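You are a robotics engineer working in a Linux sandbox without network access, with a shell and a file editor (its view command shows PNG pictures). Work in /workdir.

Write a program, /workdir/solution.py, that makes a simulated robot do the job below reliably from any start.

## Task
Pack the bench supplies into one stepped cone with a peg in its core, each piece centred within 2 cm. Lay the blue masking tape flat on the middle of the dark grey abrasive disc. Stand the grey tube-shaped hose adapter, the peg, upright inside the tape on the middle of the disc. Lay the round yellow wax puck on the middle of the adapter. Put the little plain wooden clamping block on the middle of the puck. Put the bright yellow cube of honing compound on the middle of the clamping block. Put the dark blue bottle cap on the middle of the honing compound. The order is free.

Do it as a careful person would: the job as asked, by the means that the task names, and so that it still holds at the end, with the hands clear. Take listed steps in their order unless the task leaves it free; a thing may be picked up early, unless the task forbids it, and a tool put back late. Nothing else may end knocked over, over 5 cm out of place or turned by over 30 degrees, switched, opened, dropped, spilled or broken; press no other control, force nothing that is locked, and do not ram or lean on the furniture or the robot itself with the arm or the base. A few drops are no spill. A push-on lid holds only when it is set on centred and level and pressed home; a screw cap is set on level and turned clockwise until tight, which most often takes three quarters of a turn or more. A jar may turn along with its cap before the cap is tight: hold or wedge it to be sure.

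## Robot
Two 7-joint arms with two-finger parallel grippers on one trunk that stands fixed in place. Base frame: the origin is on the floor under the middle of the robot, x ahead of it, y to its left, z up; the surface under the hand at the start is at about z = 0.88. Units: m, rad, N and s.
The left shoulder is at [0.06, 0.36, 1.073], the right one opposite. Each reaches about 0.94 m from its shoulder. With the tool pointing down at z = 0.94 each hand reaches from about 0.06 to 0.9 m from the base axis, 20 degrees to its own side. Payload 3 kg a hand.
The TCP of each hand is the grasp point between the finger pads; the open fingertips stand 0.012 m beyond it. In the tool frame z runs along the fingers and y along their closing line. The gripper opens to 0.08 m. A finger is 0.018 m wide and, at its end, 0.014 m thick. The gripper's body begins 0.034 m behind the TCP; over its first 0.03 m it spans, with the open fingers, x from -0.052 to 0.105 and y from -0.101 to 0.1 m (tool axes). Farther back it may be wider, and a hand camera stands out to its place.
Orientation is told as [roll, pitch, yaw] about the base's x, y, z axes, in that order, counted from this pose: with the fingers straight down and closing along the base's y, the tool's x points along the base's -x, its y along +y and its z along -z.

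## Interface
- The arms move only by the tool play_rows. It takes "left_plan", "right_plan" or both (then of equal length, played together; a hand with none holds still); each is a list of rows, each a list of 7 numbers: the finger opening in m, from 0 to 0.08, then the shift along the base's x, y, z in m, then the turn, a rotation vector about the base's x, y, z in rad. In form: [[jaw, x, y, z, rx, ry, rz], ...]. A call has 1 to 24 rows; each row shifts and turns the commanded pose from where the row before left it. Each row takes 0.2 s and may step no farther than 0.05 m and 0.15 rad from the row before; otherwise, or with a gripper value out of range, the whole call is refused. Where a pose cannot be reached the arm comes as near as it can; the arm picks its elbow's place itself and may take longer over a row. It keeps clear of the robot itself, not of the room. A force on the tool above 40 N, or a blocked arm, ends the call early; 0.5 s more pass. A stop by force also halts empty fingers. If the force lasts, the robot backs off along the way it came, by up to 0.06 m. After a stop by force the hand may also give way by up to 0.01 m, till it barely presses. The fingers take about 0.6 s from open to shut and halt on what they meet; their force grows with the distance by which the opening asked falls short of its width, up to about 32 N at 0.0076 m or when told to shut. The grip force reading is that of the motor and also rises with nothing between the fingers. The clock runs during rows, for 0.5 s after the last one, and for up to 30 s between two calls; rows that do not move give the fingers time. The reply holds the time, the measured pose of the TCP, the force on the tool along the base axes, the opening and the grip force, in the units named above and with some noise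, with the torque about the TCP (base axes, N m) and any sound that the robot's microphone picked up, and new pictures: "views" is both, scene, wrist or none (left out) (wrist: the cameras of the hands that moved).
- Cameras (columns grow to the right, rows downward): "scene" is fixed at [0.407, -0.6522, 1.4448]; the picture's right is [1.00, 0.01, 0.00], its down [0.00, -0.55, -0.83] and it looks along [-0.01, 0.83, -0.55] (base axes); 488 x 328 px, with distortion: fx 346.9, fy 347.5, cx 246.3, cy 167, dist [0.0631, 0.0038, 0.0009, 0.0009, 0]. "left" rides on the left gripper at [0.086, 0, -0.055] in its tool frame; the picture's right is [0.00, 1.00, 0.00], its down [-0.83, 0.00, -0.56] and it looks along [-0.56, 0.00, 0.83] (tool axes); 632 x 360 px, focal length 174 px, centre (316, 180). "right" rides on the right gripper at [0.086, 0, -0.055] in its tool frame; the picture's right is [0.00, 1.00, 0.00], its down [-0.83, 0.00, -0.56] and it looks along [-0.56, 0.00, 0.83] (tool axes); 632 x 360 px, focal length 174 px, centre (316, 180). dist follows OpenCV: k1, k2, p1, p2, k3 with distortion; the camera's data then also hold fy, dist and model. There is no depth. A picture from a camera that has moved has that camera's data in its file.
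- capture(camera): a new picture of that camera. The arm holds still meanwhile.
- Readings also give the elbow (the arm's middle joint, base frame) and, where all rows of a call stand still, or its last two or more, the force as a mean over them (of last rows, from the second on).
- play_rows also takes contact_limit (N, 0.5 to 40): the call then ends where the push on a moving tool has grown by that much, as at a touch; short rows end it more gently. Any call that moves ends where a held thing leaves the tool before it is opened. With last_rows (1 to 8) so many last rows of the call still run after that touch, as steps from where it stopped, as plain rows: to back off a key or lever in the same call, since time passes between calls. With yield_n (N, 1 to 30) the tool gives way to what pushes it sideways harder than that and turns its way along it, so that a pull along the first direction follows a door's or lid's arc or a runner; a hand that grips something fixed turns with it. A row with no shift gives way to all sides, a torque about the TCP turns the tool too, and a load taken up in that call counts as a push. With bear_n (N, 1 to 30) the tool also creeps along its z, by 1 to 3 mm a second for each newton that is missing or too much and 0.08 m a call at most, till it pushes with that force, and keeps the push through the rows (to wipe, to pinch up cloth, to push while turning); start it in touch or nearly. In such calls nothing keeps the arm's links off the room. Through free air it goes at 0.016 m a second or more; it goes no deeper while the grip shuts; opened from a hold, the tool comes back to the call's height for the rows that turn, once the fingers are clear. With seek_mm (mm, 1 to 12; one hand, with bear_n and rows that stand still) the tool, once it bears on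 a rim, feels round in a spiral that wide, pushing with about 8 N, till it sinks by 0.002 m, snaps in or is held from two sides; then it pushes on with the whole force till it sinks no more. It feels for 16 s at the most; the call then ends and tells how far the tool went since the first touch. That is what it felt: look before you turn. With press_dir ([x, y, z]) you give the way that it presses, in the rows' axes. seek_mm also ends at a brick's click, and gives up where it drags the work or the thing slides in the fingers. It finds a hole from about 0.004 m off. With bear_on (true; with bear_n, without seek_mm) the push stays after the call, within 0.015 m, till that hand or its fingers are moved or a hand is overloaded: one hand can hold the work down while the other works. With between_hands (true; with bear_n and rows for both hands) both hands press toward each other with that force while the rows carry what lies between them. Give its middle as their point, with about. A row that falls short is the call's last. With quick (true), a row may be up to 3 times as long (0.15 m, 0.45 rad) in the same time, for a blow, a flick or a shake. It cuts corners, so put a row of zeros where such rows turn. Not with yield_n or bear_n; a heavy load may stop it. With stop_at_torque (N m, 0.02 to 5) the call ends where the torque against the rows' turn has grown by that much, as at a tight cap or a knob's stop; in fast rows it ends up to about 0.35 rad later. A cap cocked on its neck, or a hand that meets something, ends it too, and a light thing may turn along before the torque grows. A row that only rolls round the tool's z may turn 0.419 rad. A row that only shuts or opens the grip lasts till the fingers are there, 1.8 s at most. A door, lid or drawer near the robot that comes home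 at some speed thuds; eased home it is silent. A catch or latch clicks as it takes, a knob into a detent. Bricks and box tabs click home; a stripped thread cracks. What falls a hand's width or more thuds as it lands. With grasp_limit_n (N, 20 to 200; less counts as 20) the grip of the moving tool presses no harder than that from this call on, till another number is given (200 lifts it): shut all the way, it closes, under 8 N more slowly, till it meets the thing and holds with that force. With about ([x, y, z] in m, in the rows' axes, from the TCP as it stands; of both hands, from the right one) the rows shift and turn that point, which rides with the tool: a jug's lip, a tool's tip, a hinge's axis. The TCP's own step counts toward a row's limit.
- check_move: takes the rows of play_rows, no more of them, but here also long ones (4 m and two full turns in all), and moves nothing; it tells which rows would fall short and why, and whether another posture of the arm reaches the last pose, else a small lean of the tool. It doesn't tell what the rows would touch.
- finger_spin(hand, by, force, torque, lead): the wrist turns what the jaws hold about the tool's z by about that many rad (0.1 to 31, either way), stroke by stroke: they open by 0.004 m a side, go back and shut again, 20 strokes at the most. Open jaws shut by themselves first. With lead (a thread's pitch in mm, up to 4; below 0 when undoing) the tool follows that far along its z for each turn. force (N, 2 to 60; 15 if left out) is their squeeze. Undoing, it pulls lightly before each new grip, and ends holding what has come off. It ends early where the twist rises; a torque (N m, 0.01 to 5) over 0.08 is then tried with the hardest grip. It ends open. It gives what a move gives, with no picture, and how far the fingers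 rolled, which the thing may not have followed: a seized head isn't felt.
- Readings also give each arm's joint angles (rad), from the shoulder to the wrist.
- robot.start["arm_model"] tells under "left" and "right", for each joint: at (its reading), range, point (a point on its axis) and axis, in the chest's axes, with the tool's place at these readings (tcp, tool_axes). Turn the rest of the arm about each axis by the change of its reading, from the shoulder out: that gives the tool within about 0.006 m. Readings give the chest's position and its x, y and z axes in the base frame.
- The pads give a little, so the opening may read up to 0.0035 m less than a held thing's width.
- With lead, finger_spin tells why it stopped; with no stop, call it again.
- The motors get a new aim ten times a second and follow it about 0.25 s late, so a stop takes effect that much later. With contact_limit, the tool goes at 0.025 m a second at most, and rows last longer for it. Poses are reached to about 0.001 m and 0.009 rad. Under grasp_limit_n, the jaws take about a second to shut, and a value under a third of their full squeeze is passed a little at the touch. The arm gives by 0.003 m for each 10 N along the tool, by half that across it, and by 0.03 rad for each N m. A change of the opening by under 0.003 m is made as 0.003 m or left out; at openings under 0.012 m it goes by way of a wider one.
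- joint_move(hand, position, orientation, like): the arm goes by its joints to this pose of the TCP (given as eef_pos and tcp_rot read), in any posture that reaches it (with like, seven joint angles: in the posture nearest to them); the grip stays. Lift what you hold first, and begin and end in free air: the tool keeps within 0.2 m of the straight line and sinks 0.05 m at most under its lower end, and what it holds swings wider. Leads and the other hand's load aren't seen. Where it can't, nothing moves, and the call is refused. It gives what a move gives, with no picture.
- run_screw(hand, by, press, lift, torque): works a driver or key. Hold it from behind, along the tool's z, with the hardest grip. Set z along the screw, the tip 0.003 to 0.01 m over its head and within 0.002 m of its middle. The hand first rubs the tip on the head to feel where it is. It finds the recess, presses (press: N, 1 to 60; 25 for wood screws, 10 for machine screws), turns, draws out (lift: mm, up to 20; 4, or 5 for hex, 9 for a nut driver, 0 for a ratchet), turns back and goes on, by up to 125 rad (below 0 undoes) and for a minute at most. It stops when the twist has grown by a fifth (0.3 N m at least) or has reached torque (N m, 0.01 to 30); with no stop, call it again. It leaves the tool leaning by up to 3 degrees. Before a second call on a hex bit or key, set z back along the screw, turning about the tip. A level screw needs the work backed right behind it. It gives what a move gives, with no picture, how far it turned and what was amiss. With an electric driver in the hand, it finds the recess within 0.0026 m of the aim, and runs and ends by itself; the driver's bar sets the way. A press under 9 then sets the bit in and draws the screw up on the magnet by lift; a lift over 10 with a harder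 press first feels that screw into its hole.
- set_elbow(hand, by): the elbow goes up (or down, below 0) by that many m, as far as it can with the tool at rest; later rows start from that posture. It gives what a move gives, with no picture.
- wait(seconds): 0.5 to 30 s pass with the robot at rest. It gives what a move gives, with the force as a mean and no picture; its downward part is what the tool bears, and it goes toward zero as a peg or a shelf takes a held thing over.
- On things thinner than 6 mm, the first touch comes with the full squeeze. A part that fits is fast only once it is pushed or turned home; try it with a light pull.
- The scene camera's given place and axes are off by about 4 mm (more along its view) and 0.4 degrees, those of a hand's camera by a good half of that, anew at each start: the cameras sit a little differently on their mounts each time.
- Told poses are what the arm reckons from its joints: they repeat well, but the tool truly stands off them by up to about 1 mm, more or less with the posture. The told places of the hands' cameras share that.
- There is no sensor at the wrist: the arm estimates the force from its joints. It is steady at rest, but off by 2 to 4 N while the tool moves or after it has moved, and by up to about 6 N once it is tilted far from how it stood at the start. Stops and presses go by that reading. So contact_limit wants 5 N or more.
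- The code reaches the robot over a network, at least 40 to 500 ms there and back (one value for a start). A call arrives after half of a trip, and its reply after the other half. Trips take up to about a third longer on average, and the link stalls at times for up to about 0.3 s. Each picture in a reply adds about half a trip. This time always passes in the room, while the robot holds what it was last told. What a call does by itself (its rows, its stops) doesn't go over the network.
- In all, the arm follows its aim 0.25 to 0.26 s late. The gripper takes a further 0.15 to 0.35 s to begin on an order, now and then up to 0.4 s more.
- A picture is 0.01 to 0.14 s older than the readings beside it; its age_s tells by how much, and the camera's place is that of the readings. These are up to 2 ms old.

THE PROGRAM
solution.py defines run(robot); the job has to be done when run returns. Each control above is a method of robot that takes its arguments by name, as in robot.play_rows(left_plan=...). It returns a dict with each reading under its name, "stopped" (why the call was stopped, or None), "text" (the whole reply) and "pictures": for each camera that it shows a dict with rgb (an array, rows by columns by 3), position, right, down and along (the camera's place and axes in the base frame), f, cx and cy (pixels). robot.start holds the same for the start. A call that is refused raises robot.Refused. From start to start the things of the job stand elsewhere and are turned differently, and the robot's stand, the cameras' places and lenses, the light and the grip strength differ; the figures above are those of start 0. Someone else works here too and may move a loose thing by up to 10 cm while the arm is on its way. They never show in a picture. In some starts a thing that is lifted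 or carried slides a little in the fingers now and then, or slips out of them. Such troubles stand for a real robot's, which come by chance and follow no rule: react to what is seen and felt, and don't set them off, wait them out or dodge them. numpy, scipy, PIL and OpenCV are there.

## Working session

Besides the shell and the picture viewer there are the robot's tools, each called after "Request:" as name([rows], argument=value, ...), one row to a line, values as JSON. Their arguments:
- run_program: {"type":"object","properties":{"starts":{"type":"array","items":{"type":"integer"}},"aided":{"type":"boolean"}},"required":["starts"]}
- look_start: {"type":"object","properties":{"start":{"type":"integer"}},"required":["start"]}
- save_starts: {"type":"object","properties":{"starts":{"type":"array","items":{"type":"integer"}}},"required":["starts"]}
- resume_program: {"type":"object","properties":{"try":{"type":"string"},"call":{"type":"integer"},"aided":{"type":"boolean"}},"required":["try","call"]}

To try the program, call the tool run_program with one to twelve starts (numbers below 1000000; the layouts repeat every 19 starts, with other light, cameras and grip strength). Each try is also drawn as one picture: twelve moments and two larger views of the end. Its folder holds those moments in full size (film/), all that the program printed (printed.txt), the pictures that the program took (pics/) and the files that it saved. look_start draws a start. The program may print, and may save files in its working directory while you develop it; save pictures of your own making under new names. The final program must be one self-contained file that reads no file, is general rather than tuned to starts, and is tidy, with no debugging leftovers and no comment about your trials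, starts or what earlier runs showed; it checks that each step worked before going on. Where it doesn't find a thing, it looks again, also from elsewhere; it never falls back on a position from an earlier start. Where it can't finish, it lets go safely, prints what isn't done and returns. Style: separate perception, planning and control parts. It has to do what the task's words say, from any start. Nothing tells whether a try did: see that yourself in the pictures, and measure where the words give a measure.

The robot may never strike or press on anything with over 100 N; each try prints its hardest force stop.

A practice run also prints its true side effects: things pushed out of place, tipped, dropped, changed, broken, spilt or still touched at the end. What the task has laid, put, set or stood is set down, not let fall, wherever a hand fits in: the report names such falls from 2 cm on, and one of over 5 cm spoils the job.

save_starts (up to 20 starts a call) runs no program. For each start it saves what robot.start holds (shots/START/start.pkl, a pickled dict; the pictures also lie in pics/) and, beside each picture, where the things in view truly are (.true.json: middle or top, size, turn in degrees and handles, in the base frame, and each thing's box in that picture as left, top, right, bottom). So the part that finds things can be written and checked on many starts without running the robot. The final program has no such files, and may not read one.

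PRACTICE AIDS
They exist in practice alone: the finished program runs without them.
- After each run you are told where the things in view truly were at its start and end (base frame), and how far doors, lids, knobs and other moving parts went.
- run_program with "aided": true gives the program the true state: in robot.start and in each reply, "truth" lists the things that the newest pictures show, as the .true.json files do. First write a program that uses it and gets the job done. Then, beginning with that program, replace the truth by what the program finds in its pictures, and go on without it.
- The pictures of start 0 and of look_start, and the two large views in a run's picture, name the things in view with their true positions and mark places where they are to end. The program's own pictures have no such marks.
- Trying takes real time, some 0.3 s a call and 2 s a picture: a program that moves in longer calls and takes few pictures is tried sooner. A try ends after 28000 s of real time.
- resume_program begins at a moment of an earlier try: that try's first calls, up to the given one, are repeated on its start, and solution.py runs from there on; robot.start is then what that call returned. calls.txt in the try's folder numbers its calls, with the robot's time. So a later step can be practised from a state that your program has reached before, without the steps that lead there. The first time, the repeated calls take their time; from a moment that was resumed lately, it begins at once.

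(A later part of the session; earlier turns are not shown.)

```bash
cd /workdir; F='s/want.*at \[/at [/; s/ F \[.*open/ open/'; echo S10; grep -B8 -A8 "CHANGED across" runs/004_start10/printed.txt | cut -c1-150;  echo S6; grep -B4 -A8 "held thing" runs/004_start6/printed.txt | sed "$F"| cut -c1-130; echo S4; grep -m1 -B9 "EMPTY" runs/004_start4/printed.txt | cut -c1-150; for s in 3 4 9 10; do echo M$s;  grep -m1 -B5 "MOVED" runs/004_start$s/printed.txt | sed "$F" | cut -c1-150; done
```

```text
S10
down left t 87.1 want [0.413 0.547 0.948] at [0.4124, 0.5473, 0.9475] [0.005, 0.0, -0.004] F [-0.9, 0.5, 0.6] open 0.0798 0.1
grip left t 88.9 F [-0.6, 0.8, 1.3] T [-0.13, -0.07, 0.12] open 0.0662 25.8
lift left t 89.9 want [0.413  0.547  0.9596] at [0.4136, 0.5468, 0.96] [-0.003, 0.0, -0.004] F [-0.5, 1.7, 0.1] open 0.067 26.2
   truth hose adapter [0.415, 0.547, 0.925] 162.0 0 [0.88, 0.97]
carry left t 96.8 want [0.3959 0.1589 0.9596] at [0.3948, 0.1595, 0.9601] [0.0, 0.0, -0.002] F [-0.1, 1.3, 0.4] open 0.067 26.0
   truth hose adapter [0.396, 0.16, 0.925] 162.0 0 [0.88, 0.971]
rise left t 98.2 want [0.3959 0.1589 0.9936] at [0.3959, 0.1585, 0.9936] [0.0, 0.002, 0.005] F [0.0, 0.7, -0.3] open 0.067 26.4
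   truth hose adapter [0.397, 0.159, 0.959] 162.0 1 [0.914, 1.004]
  CHANGED across masking tape [0.39  0.024 0.901] [ 0.386 -0.054  0.899] -107.0 7 101.0
across left t 101.0 want [0.39   0.024  0.9936] at [0.3902, 0.0245, 0.9935] [0.003, 0.0, 0.0] F [0.6, 1.1, -1.8] open 0.067 26.1
   truth hose adapter [0.391, 0.025, 0.959] 162.0 1 [0.913, 1.004]
   truth abrasive disc [0.39, 0.024, 0.884] 31.0 0 [0.88, 0.889]
centre left t 102.3 want [0.3892 0.0235 0.9935] at [0.3891, 0.0243, 0.9933] [0.003, 0.0, 0.0] F [0.3, 0.7, -0.6] open 0.067 26.0
  CHANGED lower masking tape [ 0.386 -0.054  0.899] [ 0.386 -0.058  0.899] -107.0 7 103.4
lower left t 103.4 want [0.3892 0.0235 0.9755] at [0.389, 0.023, 0.9756] [0.003, 0.0, 0.0] F [0.4, -0.4, -0.2] open 0.067 25.7
   truth hose adapter [0.39, 0.024, 0.941] 162.0 1 [0.895, 0.986]
STOP touch stopped in row 9 (left hand): the force on the tool changed by as much as was asked; the commanded pose now lies on the row's line, as far 
S6
carry left t 61.7 at [0.4266, 0.2875, 0.9336] [-0.001, 0.007, 0.0] open 0.0165 37.4
   truth masking tape [0.428, 0.242, 0.932] 12.0 1 [0.919, 0.945]
rise left t 62.5 at [0.4264, 0.2879, 0.9341] [-0.002, -0.002, 0.0] open 0.0165 36.7
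   truth masking tape [0.428, 0.242, 0.933] 13.0 0 [0.92, 0.945]
STOP across stopped in row 5 (left hand): the held thing left the tool; the commanded pose is now the measured one
across left t 64.0 at [0.4295, 0.2296, 0.9345] [0.0, -0.002, 0.001] open 0.0 28.9
   truth masking tape [0.429, 0.213, 0.898] 16.0 6 [0.879, 0.917]
   truth abrasive disc [0.433, 0.106, 0.884] -75.0 0 [0.88, 0.889]
   truth masking tape [0.429, 0.213, 0.898] 16.0 6 [0.879, 0.917]
   truth masking tape [0.429, 0.213, 0.898] 16.0 6 [0.879, 0.917]
   truth masking tape [0.429, 0.213, 0.898] 16.0 6 [0.879, 0.917]
   truth masking tape [0.429, 0.213, 0.898] 16.0 6 [0.879, 0.917]
   truth masking tape [0.429, 0.213, 0.898] 16.0 6 [0.879, 0.917]
S4
yaw -0.10471975511965992 [0. 0. 0.] 0.004663533276008109
over right t 206.4 want [ 0.297 -0.32   1.1  ] at [0.2966, -0.3188, 1.0988] [0.005, 0.002, -0.103] F [-1.9, 0.3, -0.1] open 0.0794 0.0
over right t 208.2 want [ 0.297 -0.32   0.996] at [0.2975, -0.3196, 0.9968] [-0.002, 0.002, -0.101] F [-0.7, -0.5, 1.0] open 0.0794 0.1
   truth honing compound [0.297, -0.32, 0.893] -96.0 0 [0.88, 0.906]
pre right t 210.3 want [ 0.297 -0.32   0.936] at [0.2966, -0.3204, 0.9539] [0.002, 0.0, -0.108] F [-0.4, -1.1, 1.3] open 0.0794 0.0
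   truth honing compound [0.297, -0.32, 0.893] -96.0 0 [0.88, 0.906]
grip right t 212.3 F [-0.4, -1.1, 1.4] T [0.08, -0.02, 0.11] open 0.0556 0.0
down right t 213.4 want [ 0.297 -0.32   0.895] at [0.2966, -0.3204, 0.9538] [0.003, 0.0, -0.108] F [-0.4, -1.1, 1.3] open 0.0556 0.0
grip right t 215.2 F [-0.5, -1.0, 1.3] T [0.07, -0.03, 0.11] open 0.0 27.3
EMPTY
M3
over left t 53.4 at [0.4182, 0.1769, 1.1199] [0.002, -0.001, 0.002] open 0.08 0.0
over left t 55.0 at [0.4179, 0.1773, 0.9949] [0.005, -0.002, 0.002] open 0.08 0.1
   truth masking tape [0.418, 0.177, 0.892] -172.0 0 [0.88, 0.905]
pre left t 56.7 at [0.4185, 0.2235, 0.9353] [0.0, 0.005, 0.002] open 0.08 0.1
   truth masking tape [0.406, 0.079, 0.892] -173.0 0 [0.88, 0.905]
MOVED
M4
over right t 132.0 at [0.32, -0.1892, 1.2008] [-0.002, 0.005, 0.002] open 0.0801 0.0
over right t 134.1 at [0.3218, -0.1907, 0.9924] [0.002, 0.004, 0.002] open 0.0801 0.0
   truth beeswax puck [0.321, -0.19, 0.891] -162.0 0 [0.88, 0.902]
pre right t 136.0 at [0.3208, -0.1896, 0.9316] [-0.004, -0.001, -0.007] open 0.0801 0.0
   truth beeswax puck [0.333, -0.243, 0.891] -161.0 0 [0.88, 0.902]
MOVED
M9
over right t 183.3 at [0.4137, -0.3798, 1.1001] [-0.004, -0.007, 0.946] open 0.0799 0.0
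over right t 184.7 at [0.4144, -0.38, 0.996] [-0.003, -0.005, 0.946] open 0.0799 0.2
   truth honing compound [0.414, -0.38, 0.893] -36.0 0 [0.88, 0.906]
pre right t 186.3 at [0.4139, -0.3797, 0.936] [-0.002, 0.002, 0.937] open 0.0799 0.1
   truth honing compound [0.394, -0.286, 0.893] -36.0 0 [0.88, 0.906]
MOVED
M10
over left t 49.1 at [0.3489, 0.2463, 1.12] [0.0, 0.0, 0.002] open 0.08 0.2
over left t 50.6 at [0.3488, 0.248, 0.9947] [0.0, 0.003, 0.002] open 0.08 0.0
   truth masking tape [0.349, 0.247, 0.892] -106.0 0 [0.88, 0.905]
pre left t 52.0 at [0.3492, 0.293, 0.9355] [-0.001, 0.003, 0.0] open 0.08 0.1
   truth masking tape [0.379, 0.193, 0.892] -106.0 0 [0.88, 0.905]
MOVED
```

```bash
cd /workdir; cat > dev/data.py <<'E'
import pickle,glob,numpy as np,cv2,math
from scipy.spatial.transform import Rotation as Ro
NAMES={"abrasive disc":"disc","masking tape":"tape","hose adapter":"adapter","beeswax puck":"puck","clamping block":"block","honing compound":"compound","lid":"cap"}
def load(d):
    out=[]
    for tag,rep in pickle.load(open(d+'/log.pkl','rb')):
        tr={NAMES[t['name']]:t for t in rep.get('truth',[]) if t['name'] in NAMES}
        for c,p in rep['pictures'].items():
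            if c!='scene': out.append(dict(tag=tag,hand=c,pic=p,truth=tr,rep=rep))
    return out
RUNS=['runs/003_start0','runs/003_start1','runs/003_start2']+[f'runs/004_start{s}' for s in range(3,11)]
E
cat > /tmp/c.py <<'E'
import sys; sys.path.insert(0,'dev')
from data import *
def proj(p,X):
    q=(X-p['position'])@np.array([p['right'],p['down'],p['along']]).T
    return q[:,:2]/q[:,2:]*p['f']+[p['cx'],p['cy']],q[:,2]
S={n:[] for n in list(NAMES.values())+['bench']}
for d in RUNS:
    L=load(d); bs=[]
    mounts=[]
    for v in L:
        p=v['pic']; h=v['hand']; rep=v['rep']
        R=Ro.from_euler('xyz',rep[h+'_tcp_rot']).as_matrix()@np.diag([-1,1,-1.])
        if h=='right': mounts.append(R.T@(p['position']-rep[h+'_eef_pos']))
        if not v['tag'].startswith(('survey','high','pre')): continue
        im=np.log(p['rgb'].astype(np.float32)+6)
        F=np.dstack([im[...,0]-im[...,1],im[...,2]-im[...,1],im[...,1]])
        a=F[:225].reshape(-1,3); m=(a[:,0]>.04)&(a[:,0]<.35)&(a[:,1]<-.08)&(a[:,1]>-.45)&(a[:,2]>4.7)
        b=np.median(a[m],0); bs.append(b); F=F-b
        S['bench'].append(F[:225].reshape(-1,3)[m][::200])
        for n,t in v['truth'].items():
            c=np.array(t['centre']); sz=np.array(t['size'])
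            if n in('block','compound'):
                X=np.array([[i,j*(.55 if n=='compound' and k>0 else 1),k] for i in(-.4,.4) for j in(-.4,.4) for k in(-.35,.35)])*sz
                X=Ro.from_euler('z',t['yaw'],degrees=True).apply(X)+c
            else:
                an=np.linspace(0,6.28,20); X=np.vstack([np.c_[np.cos(an)*sz[0]*.36,np.sin(an)*sz[0]*.36,np.full(20,k*sz[2])] for k in(-.3,.4)])+c
            if n=='tape': X=np.c_[np.cos(an)*.049,np.sin(an)*.049,np.full(20,.0125)]+c
            uv,z=proj(p,X)
            if z.min()<.05 or z.max()>.45 or uv[:,1].max()>222 or uv.min()<0 or uv[:,0].max()>630: continue
            M=np.zeros(F.shape[:2],np.uint8)
            if n=='tape': cv2.polylines(M,[uv.round().astype(np.int32)],True,1)
            else: cv2.fillConvexPoly(M,cv2.convexHull(uv.round().astype(np.int32)),1)
            x=F[M>0]; S[n].append(x[np.random.choice(len(x),100)])
    bs=np.array(bs); print(d,np.round(bs.min(0),2),np.round(bs.max(0),2),np.round(np.std(mounts,0)*1000,2))
img=np.full((900,1400,3),255,np.uint8)
cols=dict(disc=(0,0,0),tape=(255,0,0),adapter=(160,160,160),puck=(0,160,255),block=(0,60,160),compound=(0,200,120),cap=(160,0,160),bench=(0,0,255))
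for n,x in S.items():
    x=np.vstack(x); print(n,len(x)); print(np.round(np.percentile(x,[1,5,50,95,99],axis=0).T,2))
E
python3 /tmp/c.py
```

```text
runs/003_start0 [ 0.16 -0.25  4.99] [ 0.22 -0.19  5.28] [0.3  0.43 0.22]
runs/003_start1 [ 0.14 -0.21  5.07] [ 0.18 -0.17  5.29] [0.3 0.4 0.3]
runs/003_start2 [ 0.12 -0.22  4.97] [ 0.19 -0.17  5.26] [0.28 0.28 0.27]
runs/004_start3 [ 0.15 -0.2   4.91] [ 0.17 -0.18  5.17] [0.45 0.32 0.32]
runs/004_start4 [ 0.19 -0.25  4.94] [ 0.21 -0.22  5.29] [0.43 0.33 0.28]
runs/004_start5 [ 0.13 -0.2   5.04] [ 0.17 -0.16  5.3 ] [0.34 0.42 0.18]
runs/004_start6 [ 0.08 -0.21  5.08] [ 0.16 -0.13  5.33] [0.32 0.36 0.2 ]
runs/004_start7 [ 0.13 -0.23  5.04] [ 0.18 -0.18  5.34] [0.36 0.25 0.23]
runs/004_start8 [ 0.12 -0.23  4.96] [ 0.18 -0.19  5.4 ] [0.37 0.27 0.21]
runs/004_start9 [ 0.13 -0.23  4.99] [ 0.17 -0.19  5.25] [0.3  0.45 0.27]
runs/004_start10 [ 0.13 -0.19  4.95] [ 0.15 -0.15  5.23] [0.4  0.3  0.24]
disc 10900
[[-0.4  -0.11 -0.09 -0.06 -0.04]
 [ 0.1   0.11  0.14  0.16  0.61]
 [-1.15 -0.78 -0.67 -0.58 -0.53]]
tape 10300
[[-0.56 -0.51 -0.4  -0.23 -0.1 ]
 [ 0.29  0.53  0.64  0.71  0.74]
 [-0.99 -0.8  -0.56 -0.42 -0.18]]
adapter 4900
[[-0.13 -0.12 -0.07  0.04  0.13]
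 [-0.09 -0.01  0.15  0.2   0.21]
 [-2.61 -2.15 -0.79 -0.24 -0.01]]
puck 9300
[[-0.06 -0.01  0.06  0.09  0.18]
 [-0.64 -0.52 -0.44 -0.36 -0.34]
 [-0.51 -0.06  0.1   0.18  0.22]]
block 7800
[[ 0.06  0.07  0.09  0.21  0.24]
 [-0.39 -0.31 -0.16 -0.13 -0.11]
 [-0.99 -0.84 -0.08  0.04  0.1 ]]
compound 13200
[[-0.1  -0.08 -0.04  0.01  0.04]
 [-1.3  -1.16 -0.94 -0.57 -0.18]
 [-0.58 -0.41  0.01  0.25  0.28]]
cap 12000
[[-0.24 -0.22 -0.18 -0.02  0.05]
 [ 0.04  0.2   0.43  0.5   0.53]
 [-1.9  -1.6  -0.87 -0.65 -0.25]]
bench 133902
[[-0.06 -0.03  0.    0.07  0.14]
 [-0.18 -0.1   0.    0.04  0.1 ]
 [-0.49 -0.35  0.    0.15  0.22]]
```

```bash
cd /workdir; cat > /tmp/c.py <<'E'
import sys; sys.path.insert(0,'dev')
from data import *
rows=[]
for d,idx in [(RUNS[0],2),(RUNS[6],2),(RUNS[10],2),(RUNS[4],-1)]:
    L=load(d)
    V=[v for v in L if v['tag']=='survey' and v['hand']=='right']
    a=V[2] if idx>0 else V[1]; b=[v for v in L if v['tag']=='pre clamping block'][0]
    r=[]
    for v in (a,b):
        p=v['pic']
        im=np.log(cv2.GaussianBlur(p['rgb'].astype(np.float32),(0,0),.7)+6)
        F=np.dstack([im[...,0]-im[...,1],im[...,2]-im[...,1],im[...,1]])
        a=F[:225].reshape(-1,3); m=(a[:,0]>.04)&(a[:,0]<.35)&(a[:,1]<-.08)&(a[:,1]>-.45)&(a[:,2]>4.7)
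        F=F-np.median(a[m],0)
        g=cv2.applyColorMap(np.clip((F[...,0]-F[...,1]+.1)/.7*255,0,255).astype(np.uint8),cv2.COLORMAP_TURBO)
        sl=np.s_[:310,:] if not r else np.s_[:310,160:470]
        r+=[p['rgb'][sl][...,::-1],g[sl]]
    rows.append(np.hstack(r))
cv2.imwrite('dev/z.png',np.vstack(rows))
E
python3 /tmp/c.py
```

```text
(no output)
```

View /workdir/dev/z.png

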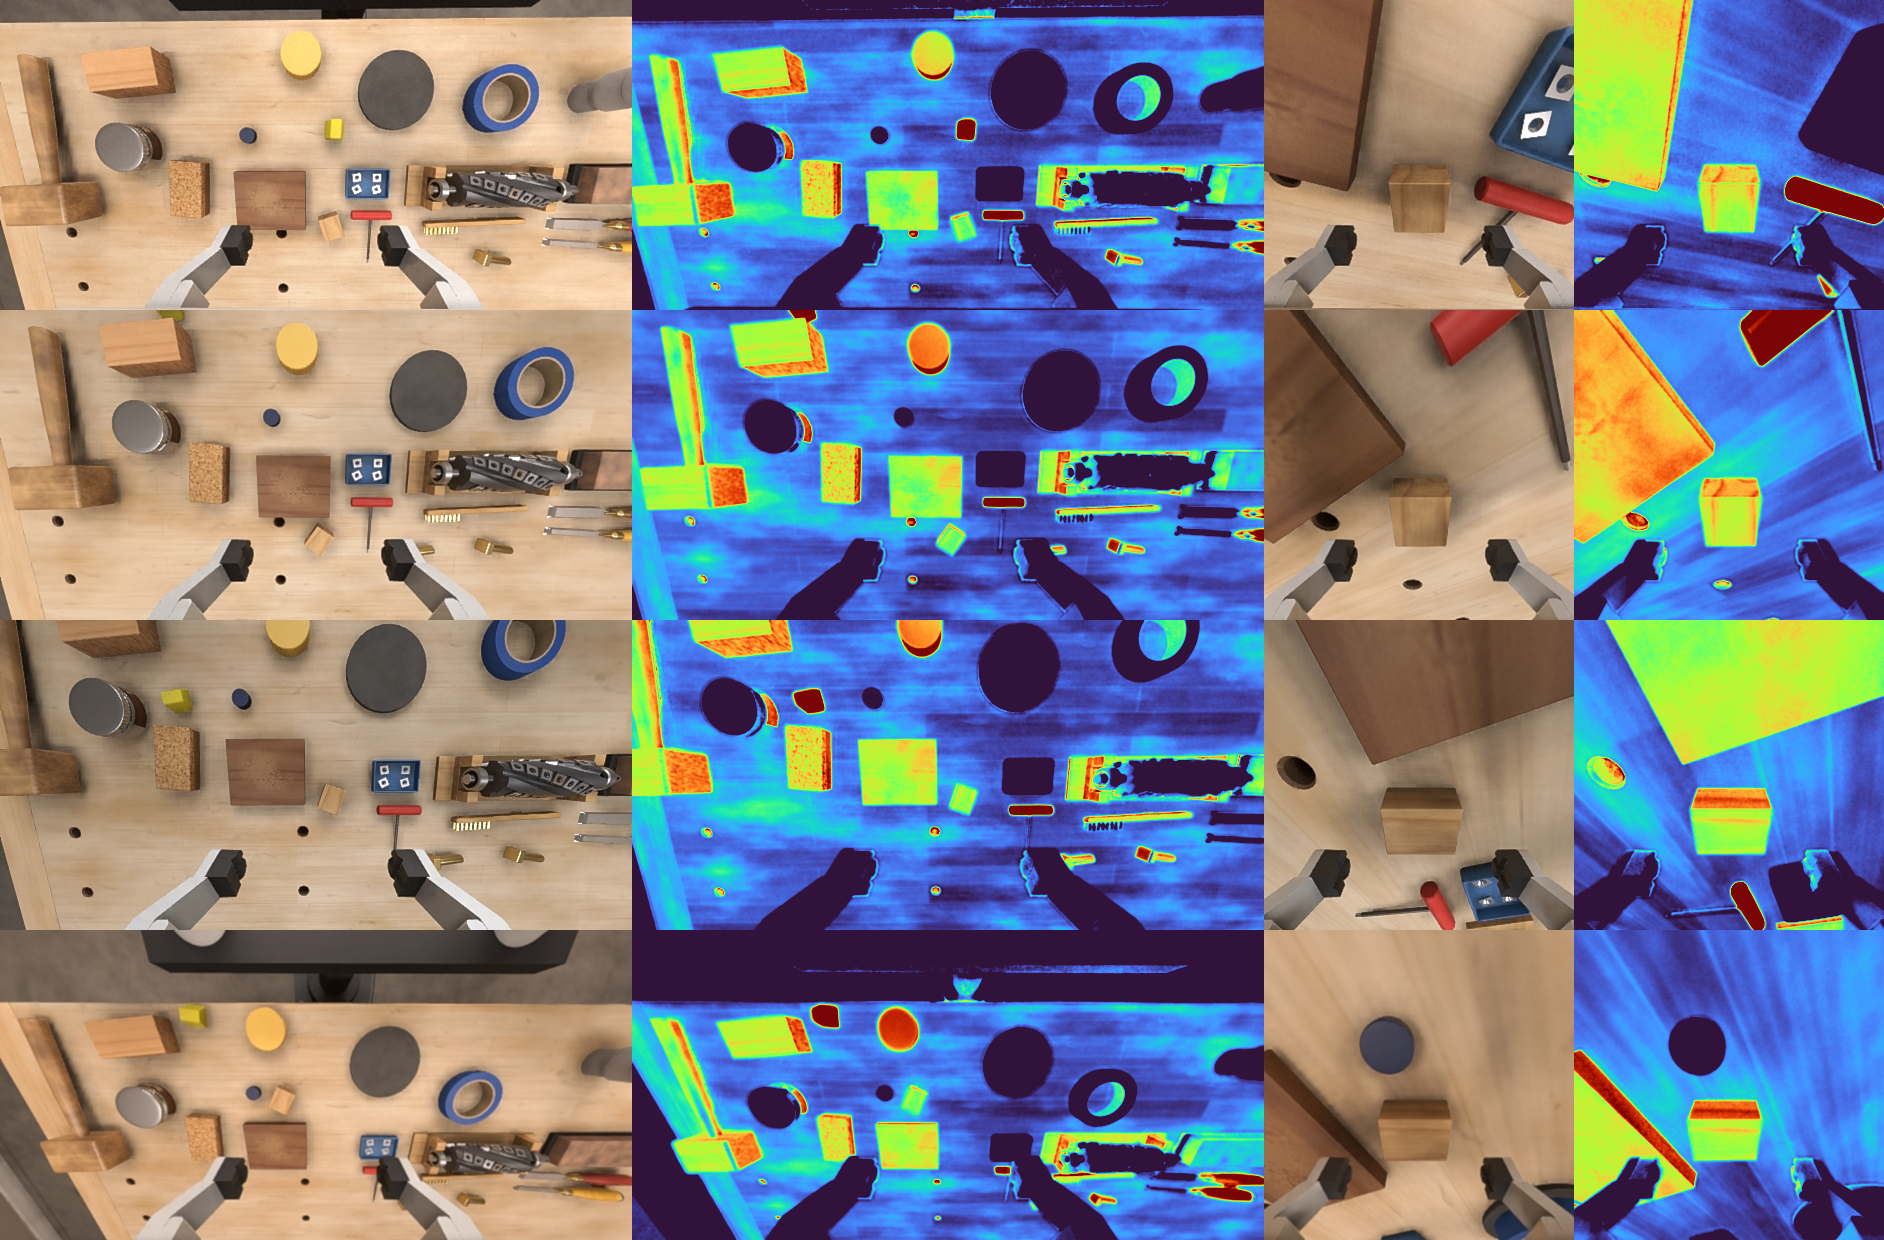

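```bash
cd /workdir; mkdir -p src; cat > src/p1_model.py <<'E'
"""Stacks the bench supplies into one stepped cone.

The file has four parts: the models of the pieces and the hand, perception
(silhouette fitting in the hand cameras' pictures), planning (grips, set-downs
and carrying paths) and control (the arms and the job itself).
"""
import math
from dataclasses import dataclass, field

import cv2
import numpy as np
from scipy import ndimage
from scipy.optimize import least_squares
from scipy.spatial import ConvexHull
from scipy.spatial.transform import Rotation

# =============================================================================
# Models
# =============================================================================

BENCH_Z = 0.88
UP = np.array([0.0, 0.0, 1.0])
TOOL_DOWN = np.diag([-1.0, 1.0, -1.0])
HANDS = ("left", "right")


def turn(vector):
    """The rotation matrix of a rotation vector."""
    return cv2.Rodrigues(np.asarray(vector, float))[0]


def turn_between(start, end):
    """The rotation vector, about the base's axes, from one orientation to another."""
    return Rotation.from_matrix(end @ start.T).as_rotvec()


def tool_axes(yaw=0.0, pitch=0.0, roll=0.0):
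    return Rotation.from_euler("xyz", [roll, pitch, yaw]).as_matrix() @ TOOL_DOWN


def unit(vector):
    return vector / max(np.linalg.norm(vector), 1e-12)


def angle_between(a, b):
    return math.acos(np.clip(unit(a) @ unit(b), -1.0, 1.0))


def upright(direction):
    """The smallest rotation that makes a direction point up."""
    axis = np.cross(direction, UP)
    if np.linalg.norm(axis) < 1e-9:
        axis = np.array([1.0, 0.0, 0.0])
    return turn(unit(axis) * angle_between(direction, UP))


def ramp(value, zero, one):
    """Runs from 0 at `zero` to 1 at `one`."""
    return np.clip((value - zero) / (one - zero), 0.0, 1.0)


@dataclass
class Pose:
    axes: np.ndarray
    place: np.ndarray

    def __matmul__(self, other):
        return Pose(self.axes @ other.axes, self.apply(other.place))

    def apply(self, points):
        return points @ self.axes.T + self.place

    def local(self, points):
        return (points - self.place) @ self.axes

    def inverse(self):
        return Pose(self.axes.T, -self.axes.T @ self.place)

    def shifted(self, shift):
        return Pose(self.axes, self.place + shift)


class Solid:
    """A convex body."""

    def __init__(self, corners):
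        self.corners = np.asarray(corners, float)
        self.planes = np.unique(ConvexHull(self.corners).equations.round(6), axis=0)

    def distance(self, points):
        """About how far outside the points lie; below zero inside."""
        return (points @ self.planes[:, :3].T + self.planes[:, 3]).max(axis=-1)

    def hides(self, points, eye, margin):
        """Which of the points cannot be seen from the eye."""
        sight = eye - points
        sight /= np.linalg.norm(sight, axis=1, keepdims=True)
        height = points @ self.planes[:, :3].T + self.planes[:, 3] - margin
        slope = sight @ self.planes[:, :3].T
        reach = -height / np.where(np.abs(slope) < 1e-9, 1e-9, slope)
        enter = np.where(slope < 0, reach, -np.inf).max(axis=1)
        leave = np.where(slope >= 0, reach, np.inf).min(axis=1)
        return ((leave > np.maximum(enter, 4 * margin))
                & (enter < np.linalg.norm(eye - points, axis=1)))


def circle(radius, z, count=48):
    angles = np.linspace(0, 2 * math.pi, count, endpoint=False)
    return np.c_[radius * np.cos(angles), radius * np.sin(angles), np.full(count, z)]


def revolved(*rings):
    """The convex body through circles given as (radius, z)."""
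    return Solid(np.vstack([circle(radius, z) for radius, z in rings]))


def prism(*levels):
    """The convex body through rectangles given as (half x, half y, z)."""
    return Solid([(i * x, j * y, z) for x, y, z in levels for i in (-1, 1) for j in (-1, 1)])


def box(xs, ys, zs):
    return Solid([(x, y, z) for x in xs for y in ys for z in zs])
E
cat > /tmp/prof.py <<'E'
import sys; sys.path[:0]=['dev','src']
from data import *
from p1_model import *
def proj(p,X):
    q=(X-p['position'])@np.array([p['right'],p['down'],p['along']]).T
    return q[:,:2]/q[:,2:]*p['f']+[p['cx'],p['cy']],q[:,2]
tiles=[]
for d,tag,n in [('runs/004_start7','pre masking tape','adapter'),('runs/004_start8','pre masking tape','adapter'),('runs/004_start8','lifted hose adapter','adapter'),('runs/004_start8','end','adapter'),
   ('runs/004_start8','pre honing compound','compound'),('runs/004_start8','lifted honing compound','compound'),('runs/004_start8','lifted lid','cap'),('runs/004_start8','lifted clamping block','block'),
   ('runs/004_start8','lifted masking tape','tape'),('runs/004_start8','carried beeswax puck','puck'),('runs/004_start8','carried clamping block','block'),('runs/004_start8','carried lid','cap')]:
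    v=[v for v in load(d) if v['tag']==tag][-1]; p=v['pic']
    uv,_=proj(p,np.array([v['truth'][n]['centre']])); x,y=uv[0].astype(int); w=115
    im=cv2.copyMakeBorder(p['rgb'][...,::-1],300,300,300,300,0); x+=300;y+=300
    tiles.append(cv2.resize(im[y-w:y+w,x-w:x+w],None,fx=2,fy=2,interpolation=cv2.INTER_CUBIC))
cv2.imwrite('dev/z.png',np.vstack([np.hstack(tiles[i:i+4]) for i in range(0,12,4)]))
E
python3 /tmp/prof.py
```

```text
Traceback (most recent call last):
  File "/tmp/prof.py", line 15, in <module>
    cv2.imwrite('dev/z.png',np.vstack([np.hstack(tiles[i:i+4]) for i in range(0,12,4)]))
                            ~~~~~~~~~^^^^^^^^^^^^^^^^^^^^^^^^^^^^^^^^^^^^^^^^^^^^^^^^^^
ValueError: all the input array dimensions except for the concatenation axis must match exactly, but along dimension 1, the array at index 0 has size 1820 and the array at index 1 has size 1840
```

View /workdir/dev/z.png

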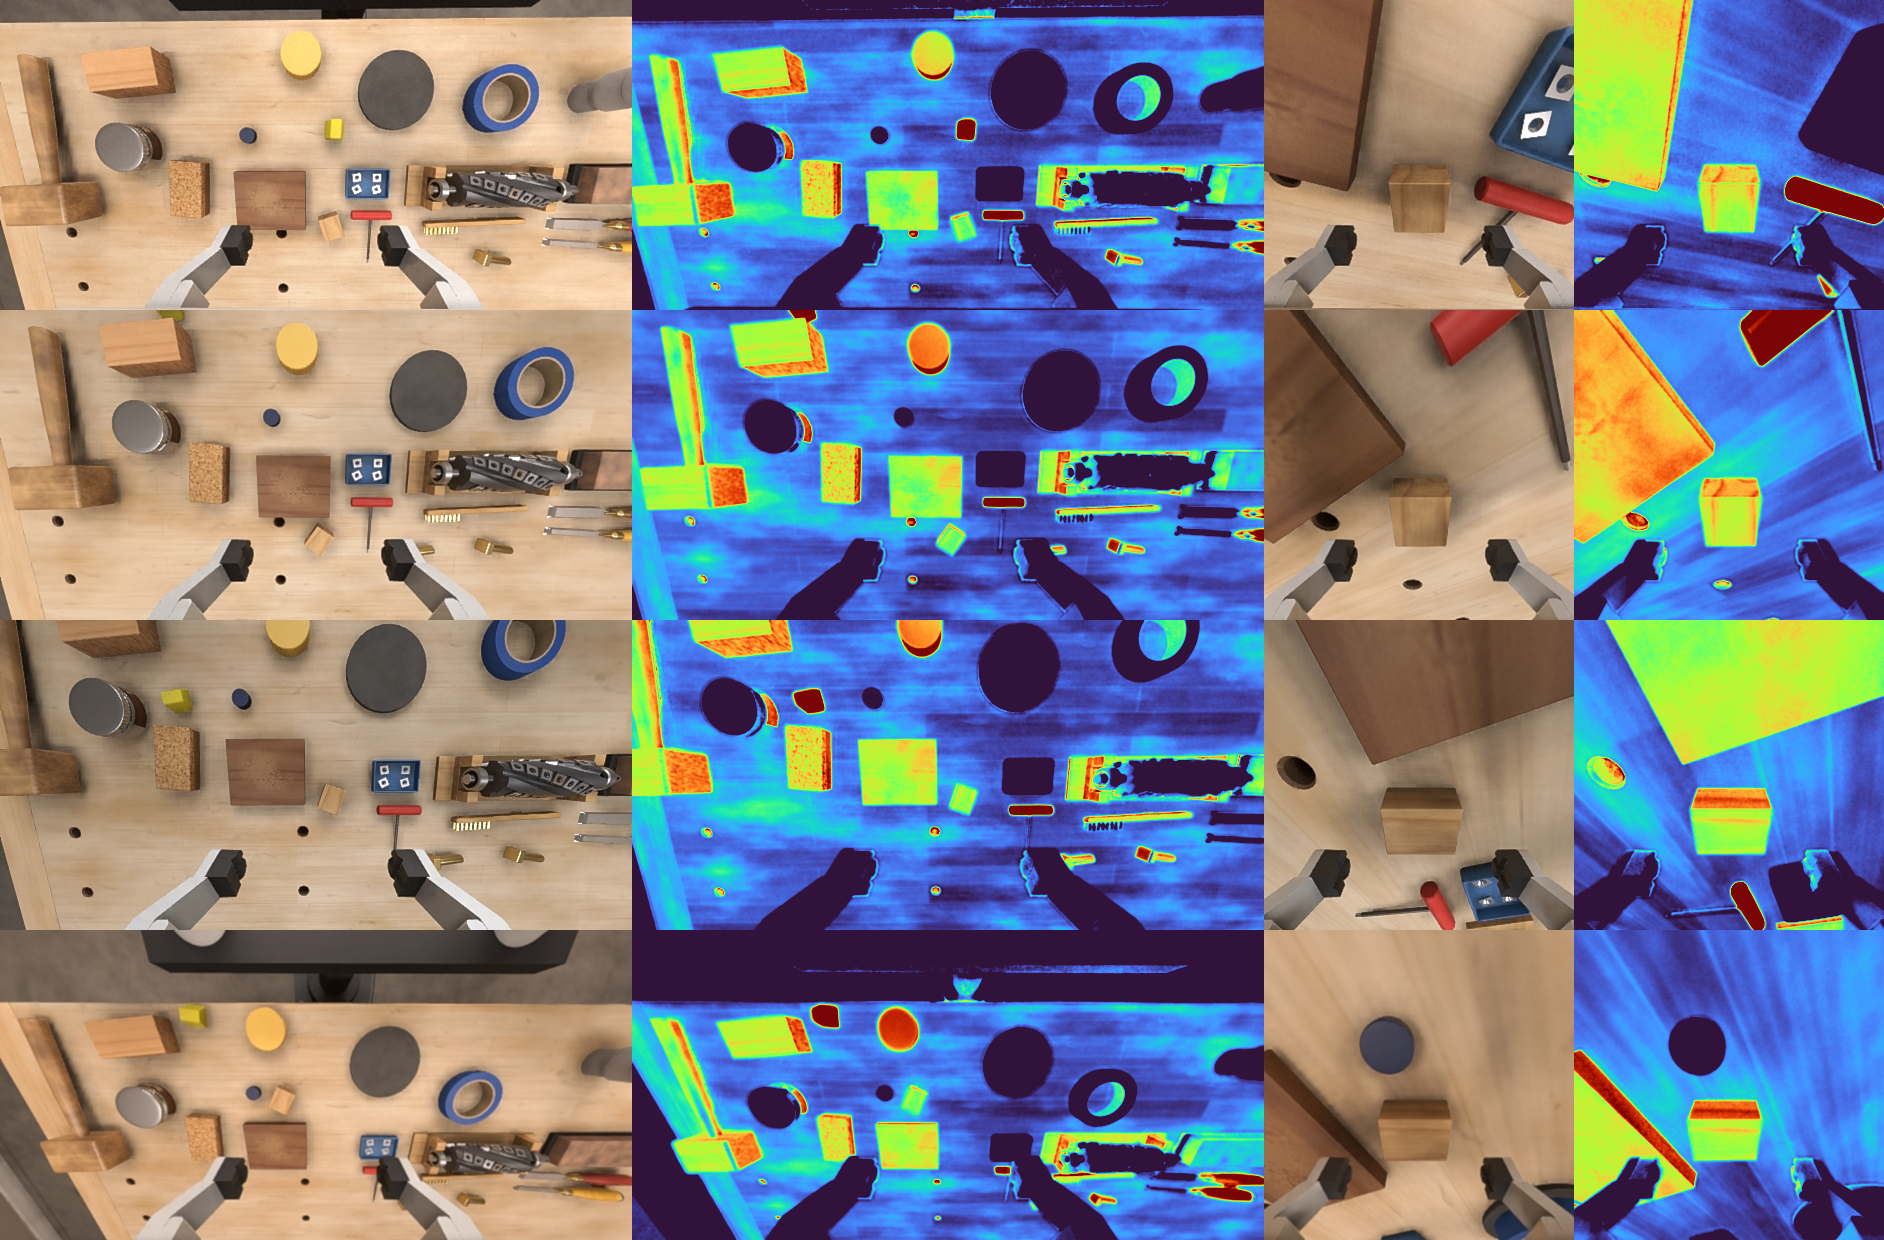

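```bash
cd /workdir; sed -i 's/x,y=uv\[0\].astype(int); w=115/x,y=np.clip(uv[0],0,[632,360]).astype(int); w=100/' /tmp/prof.py && python3 /tmp/prof.py && cp dev/z.png dev/z1.png; echo ok
```

```text
ok
```

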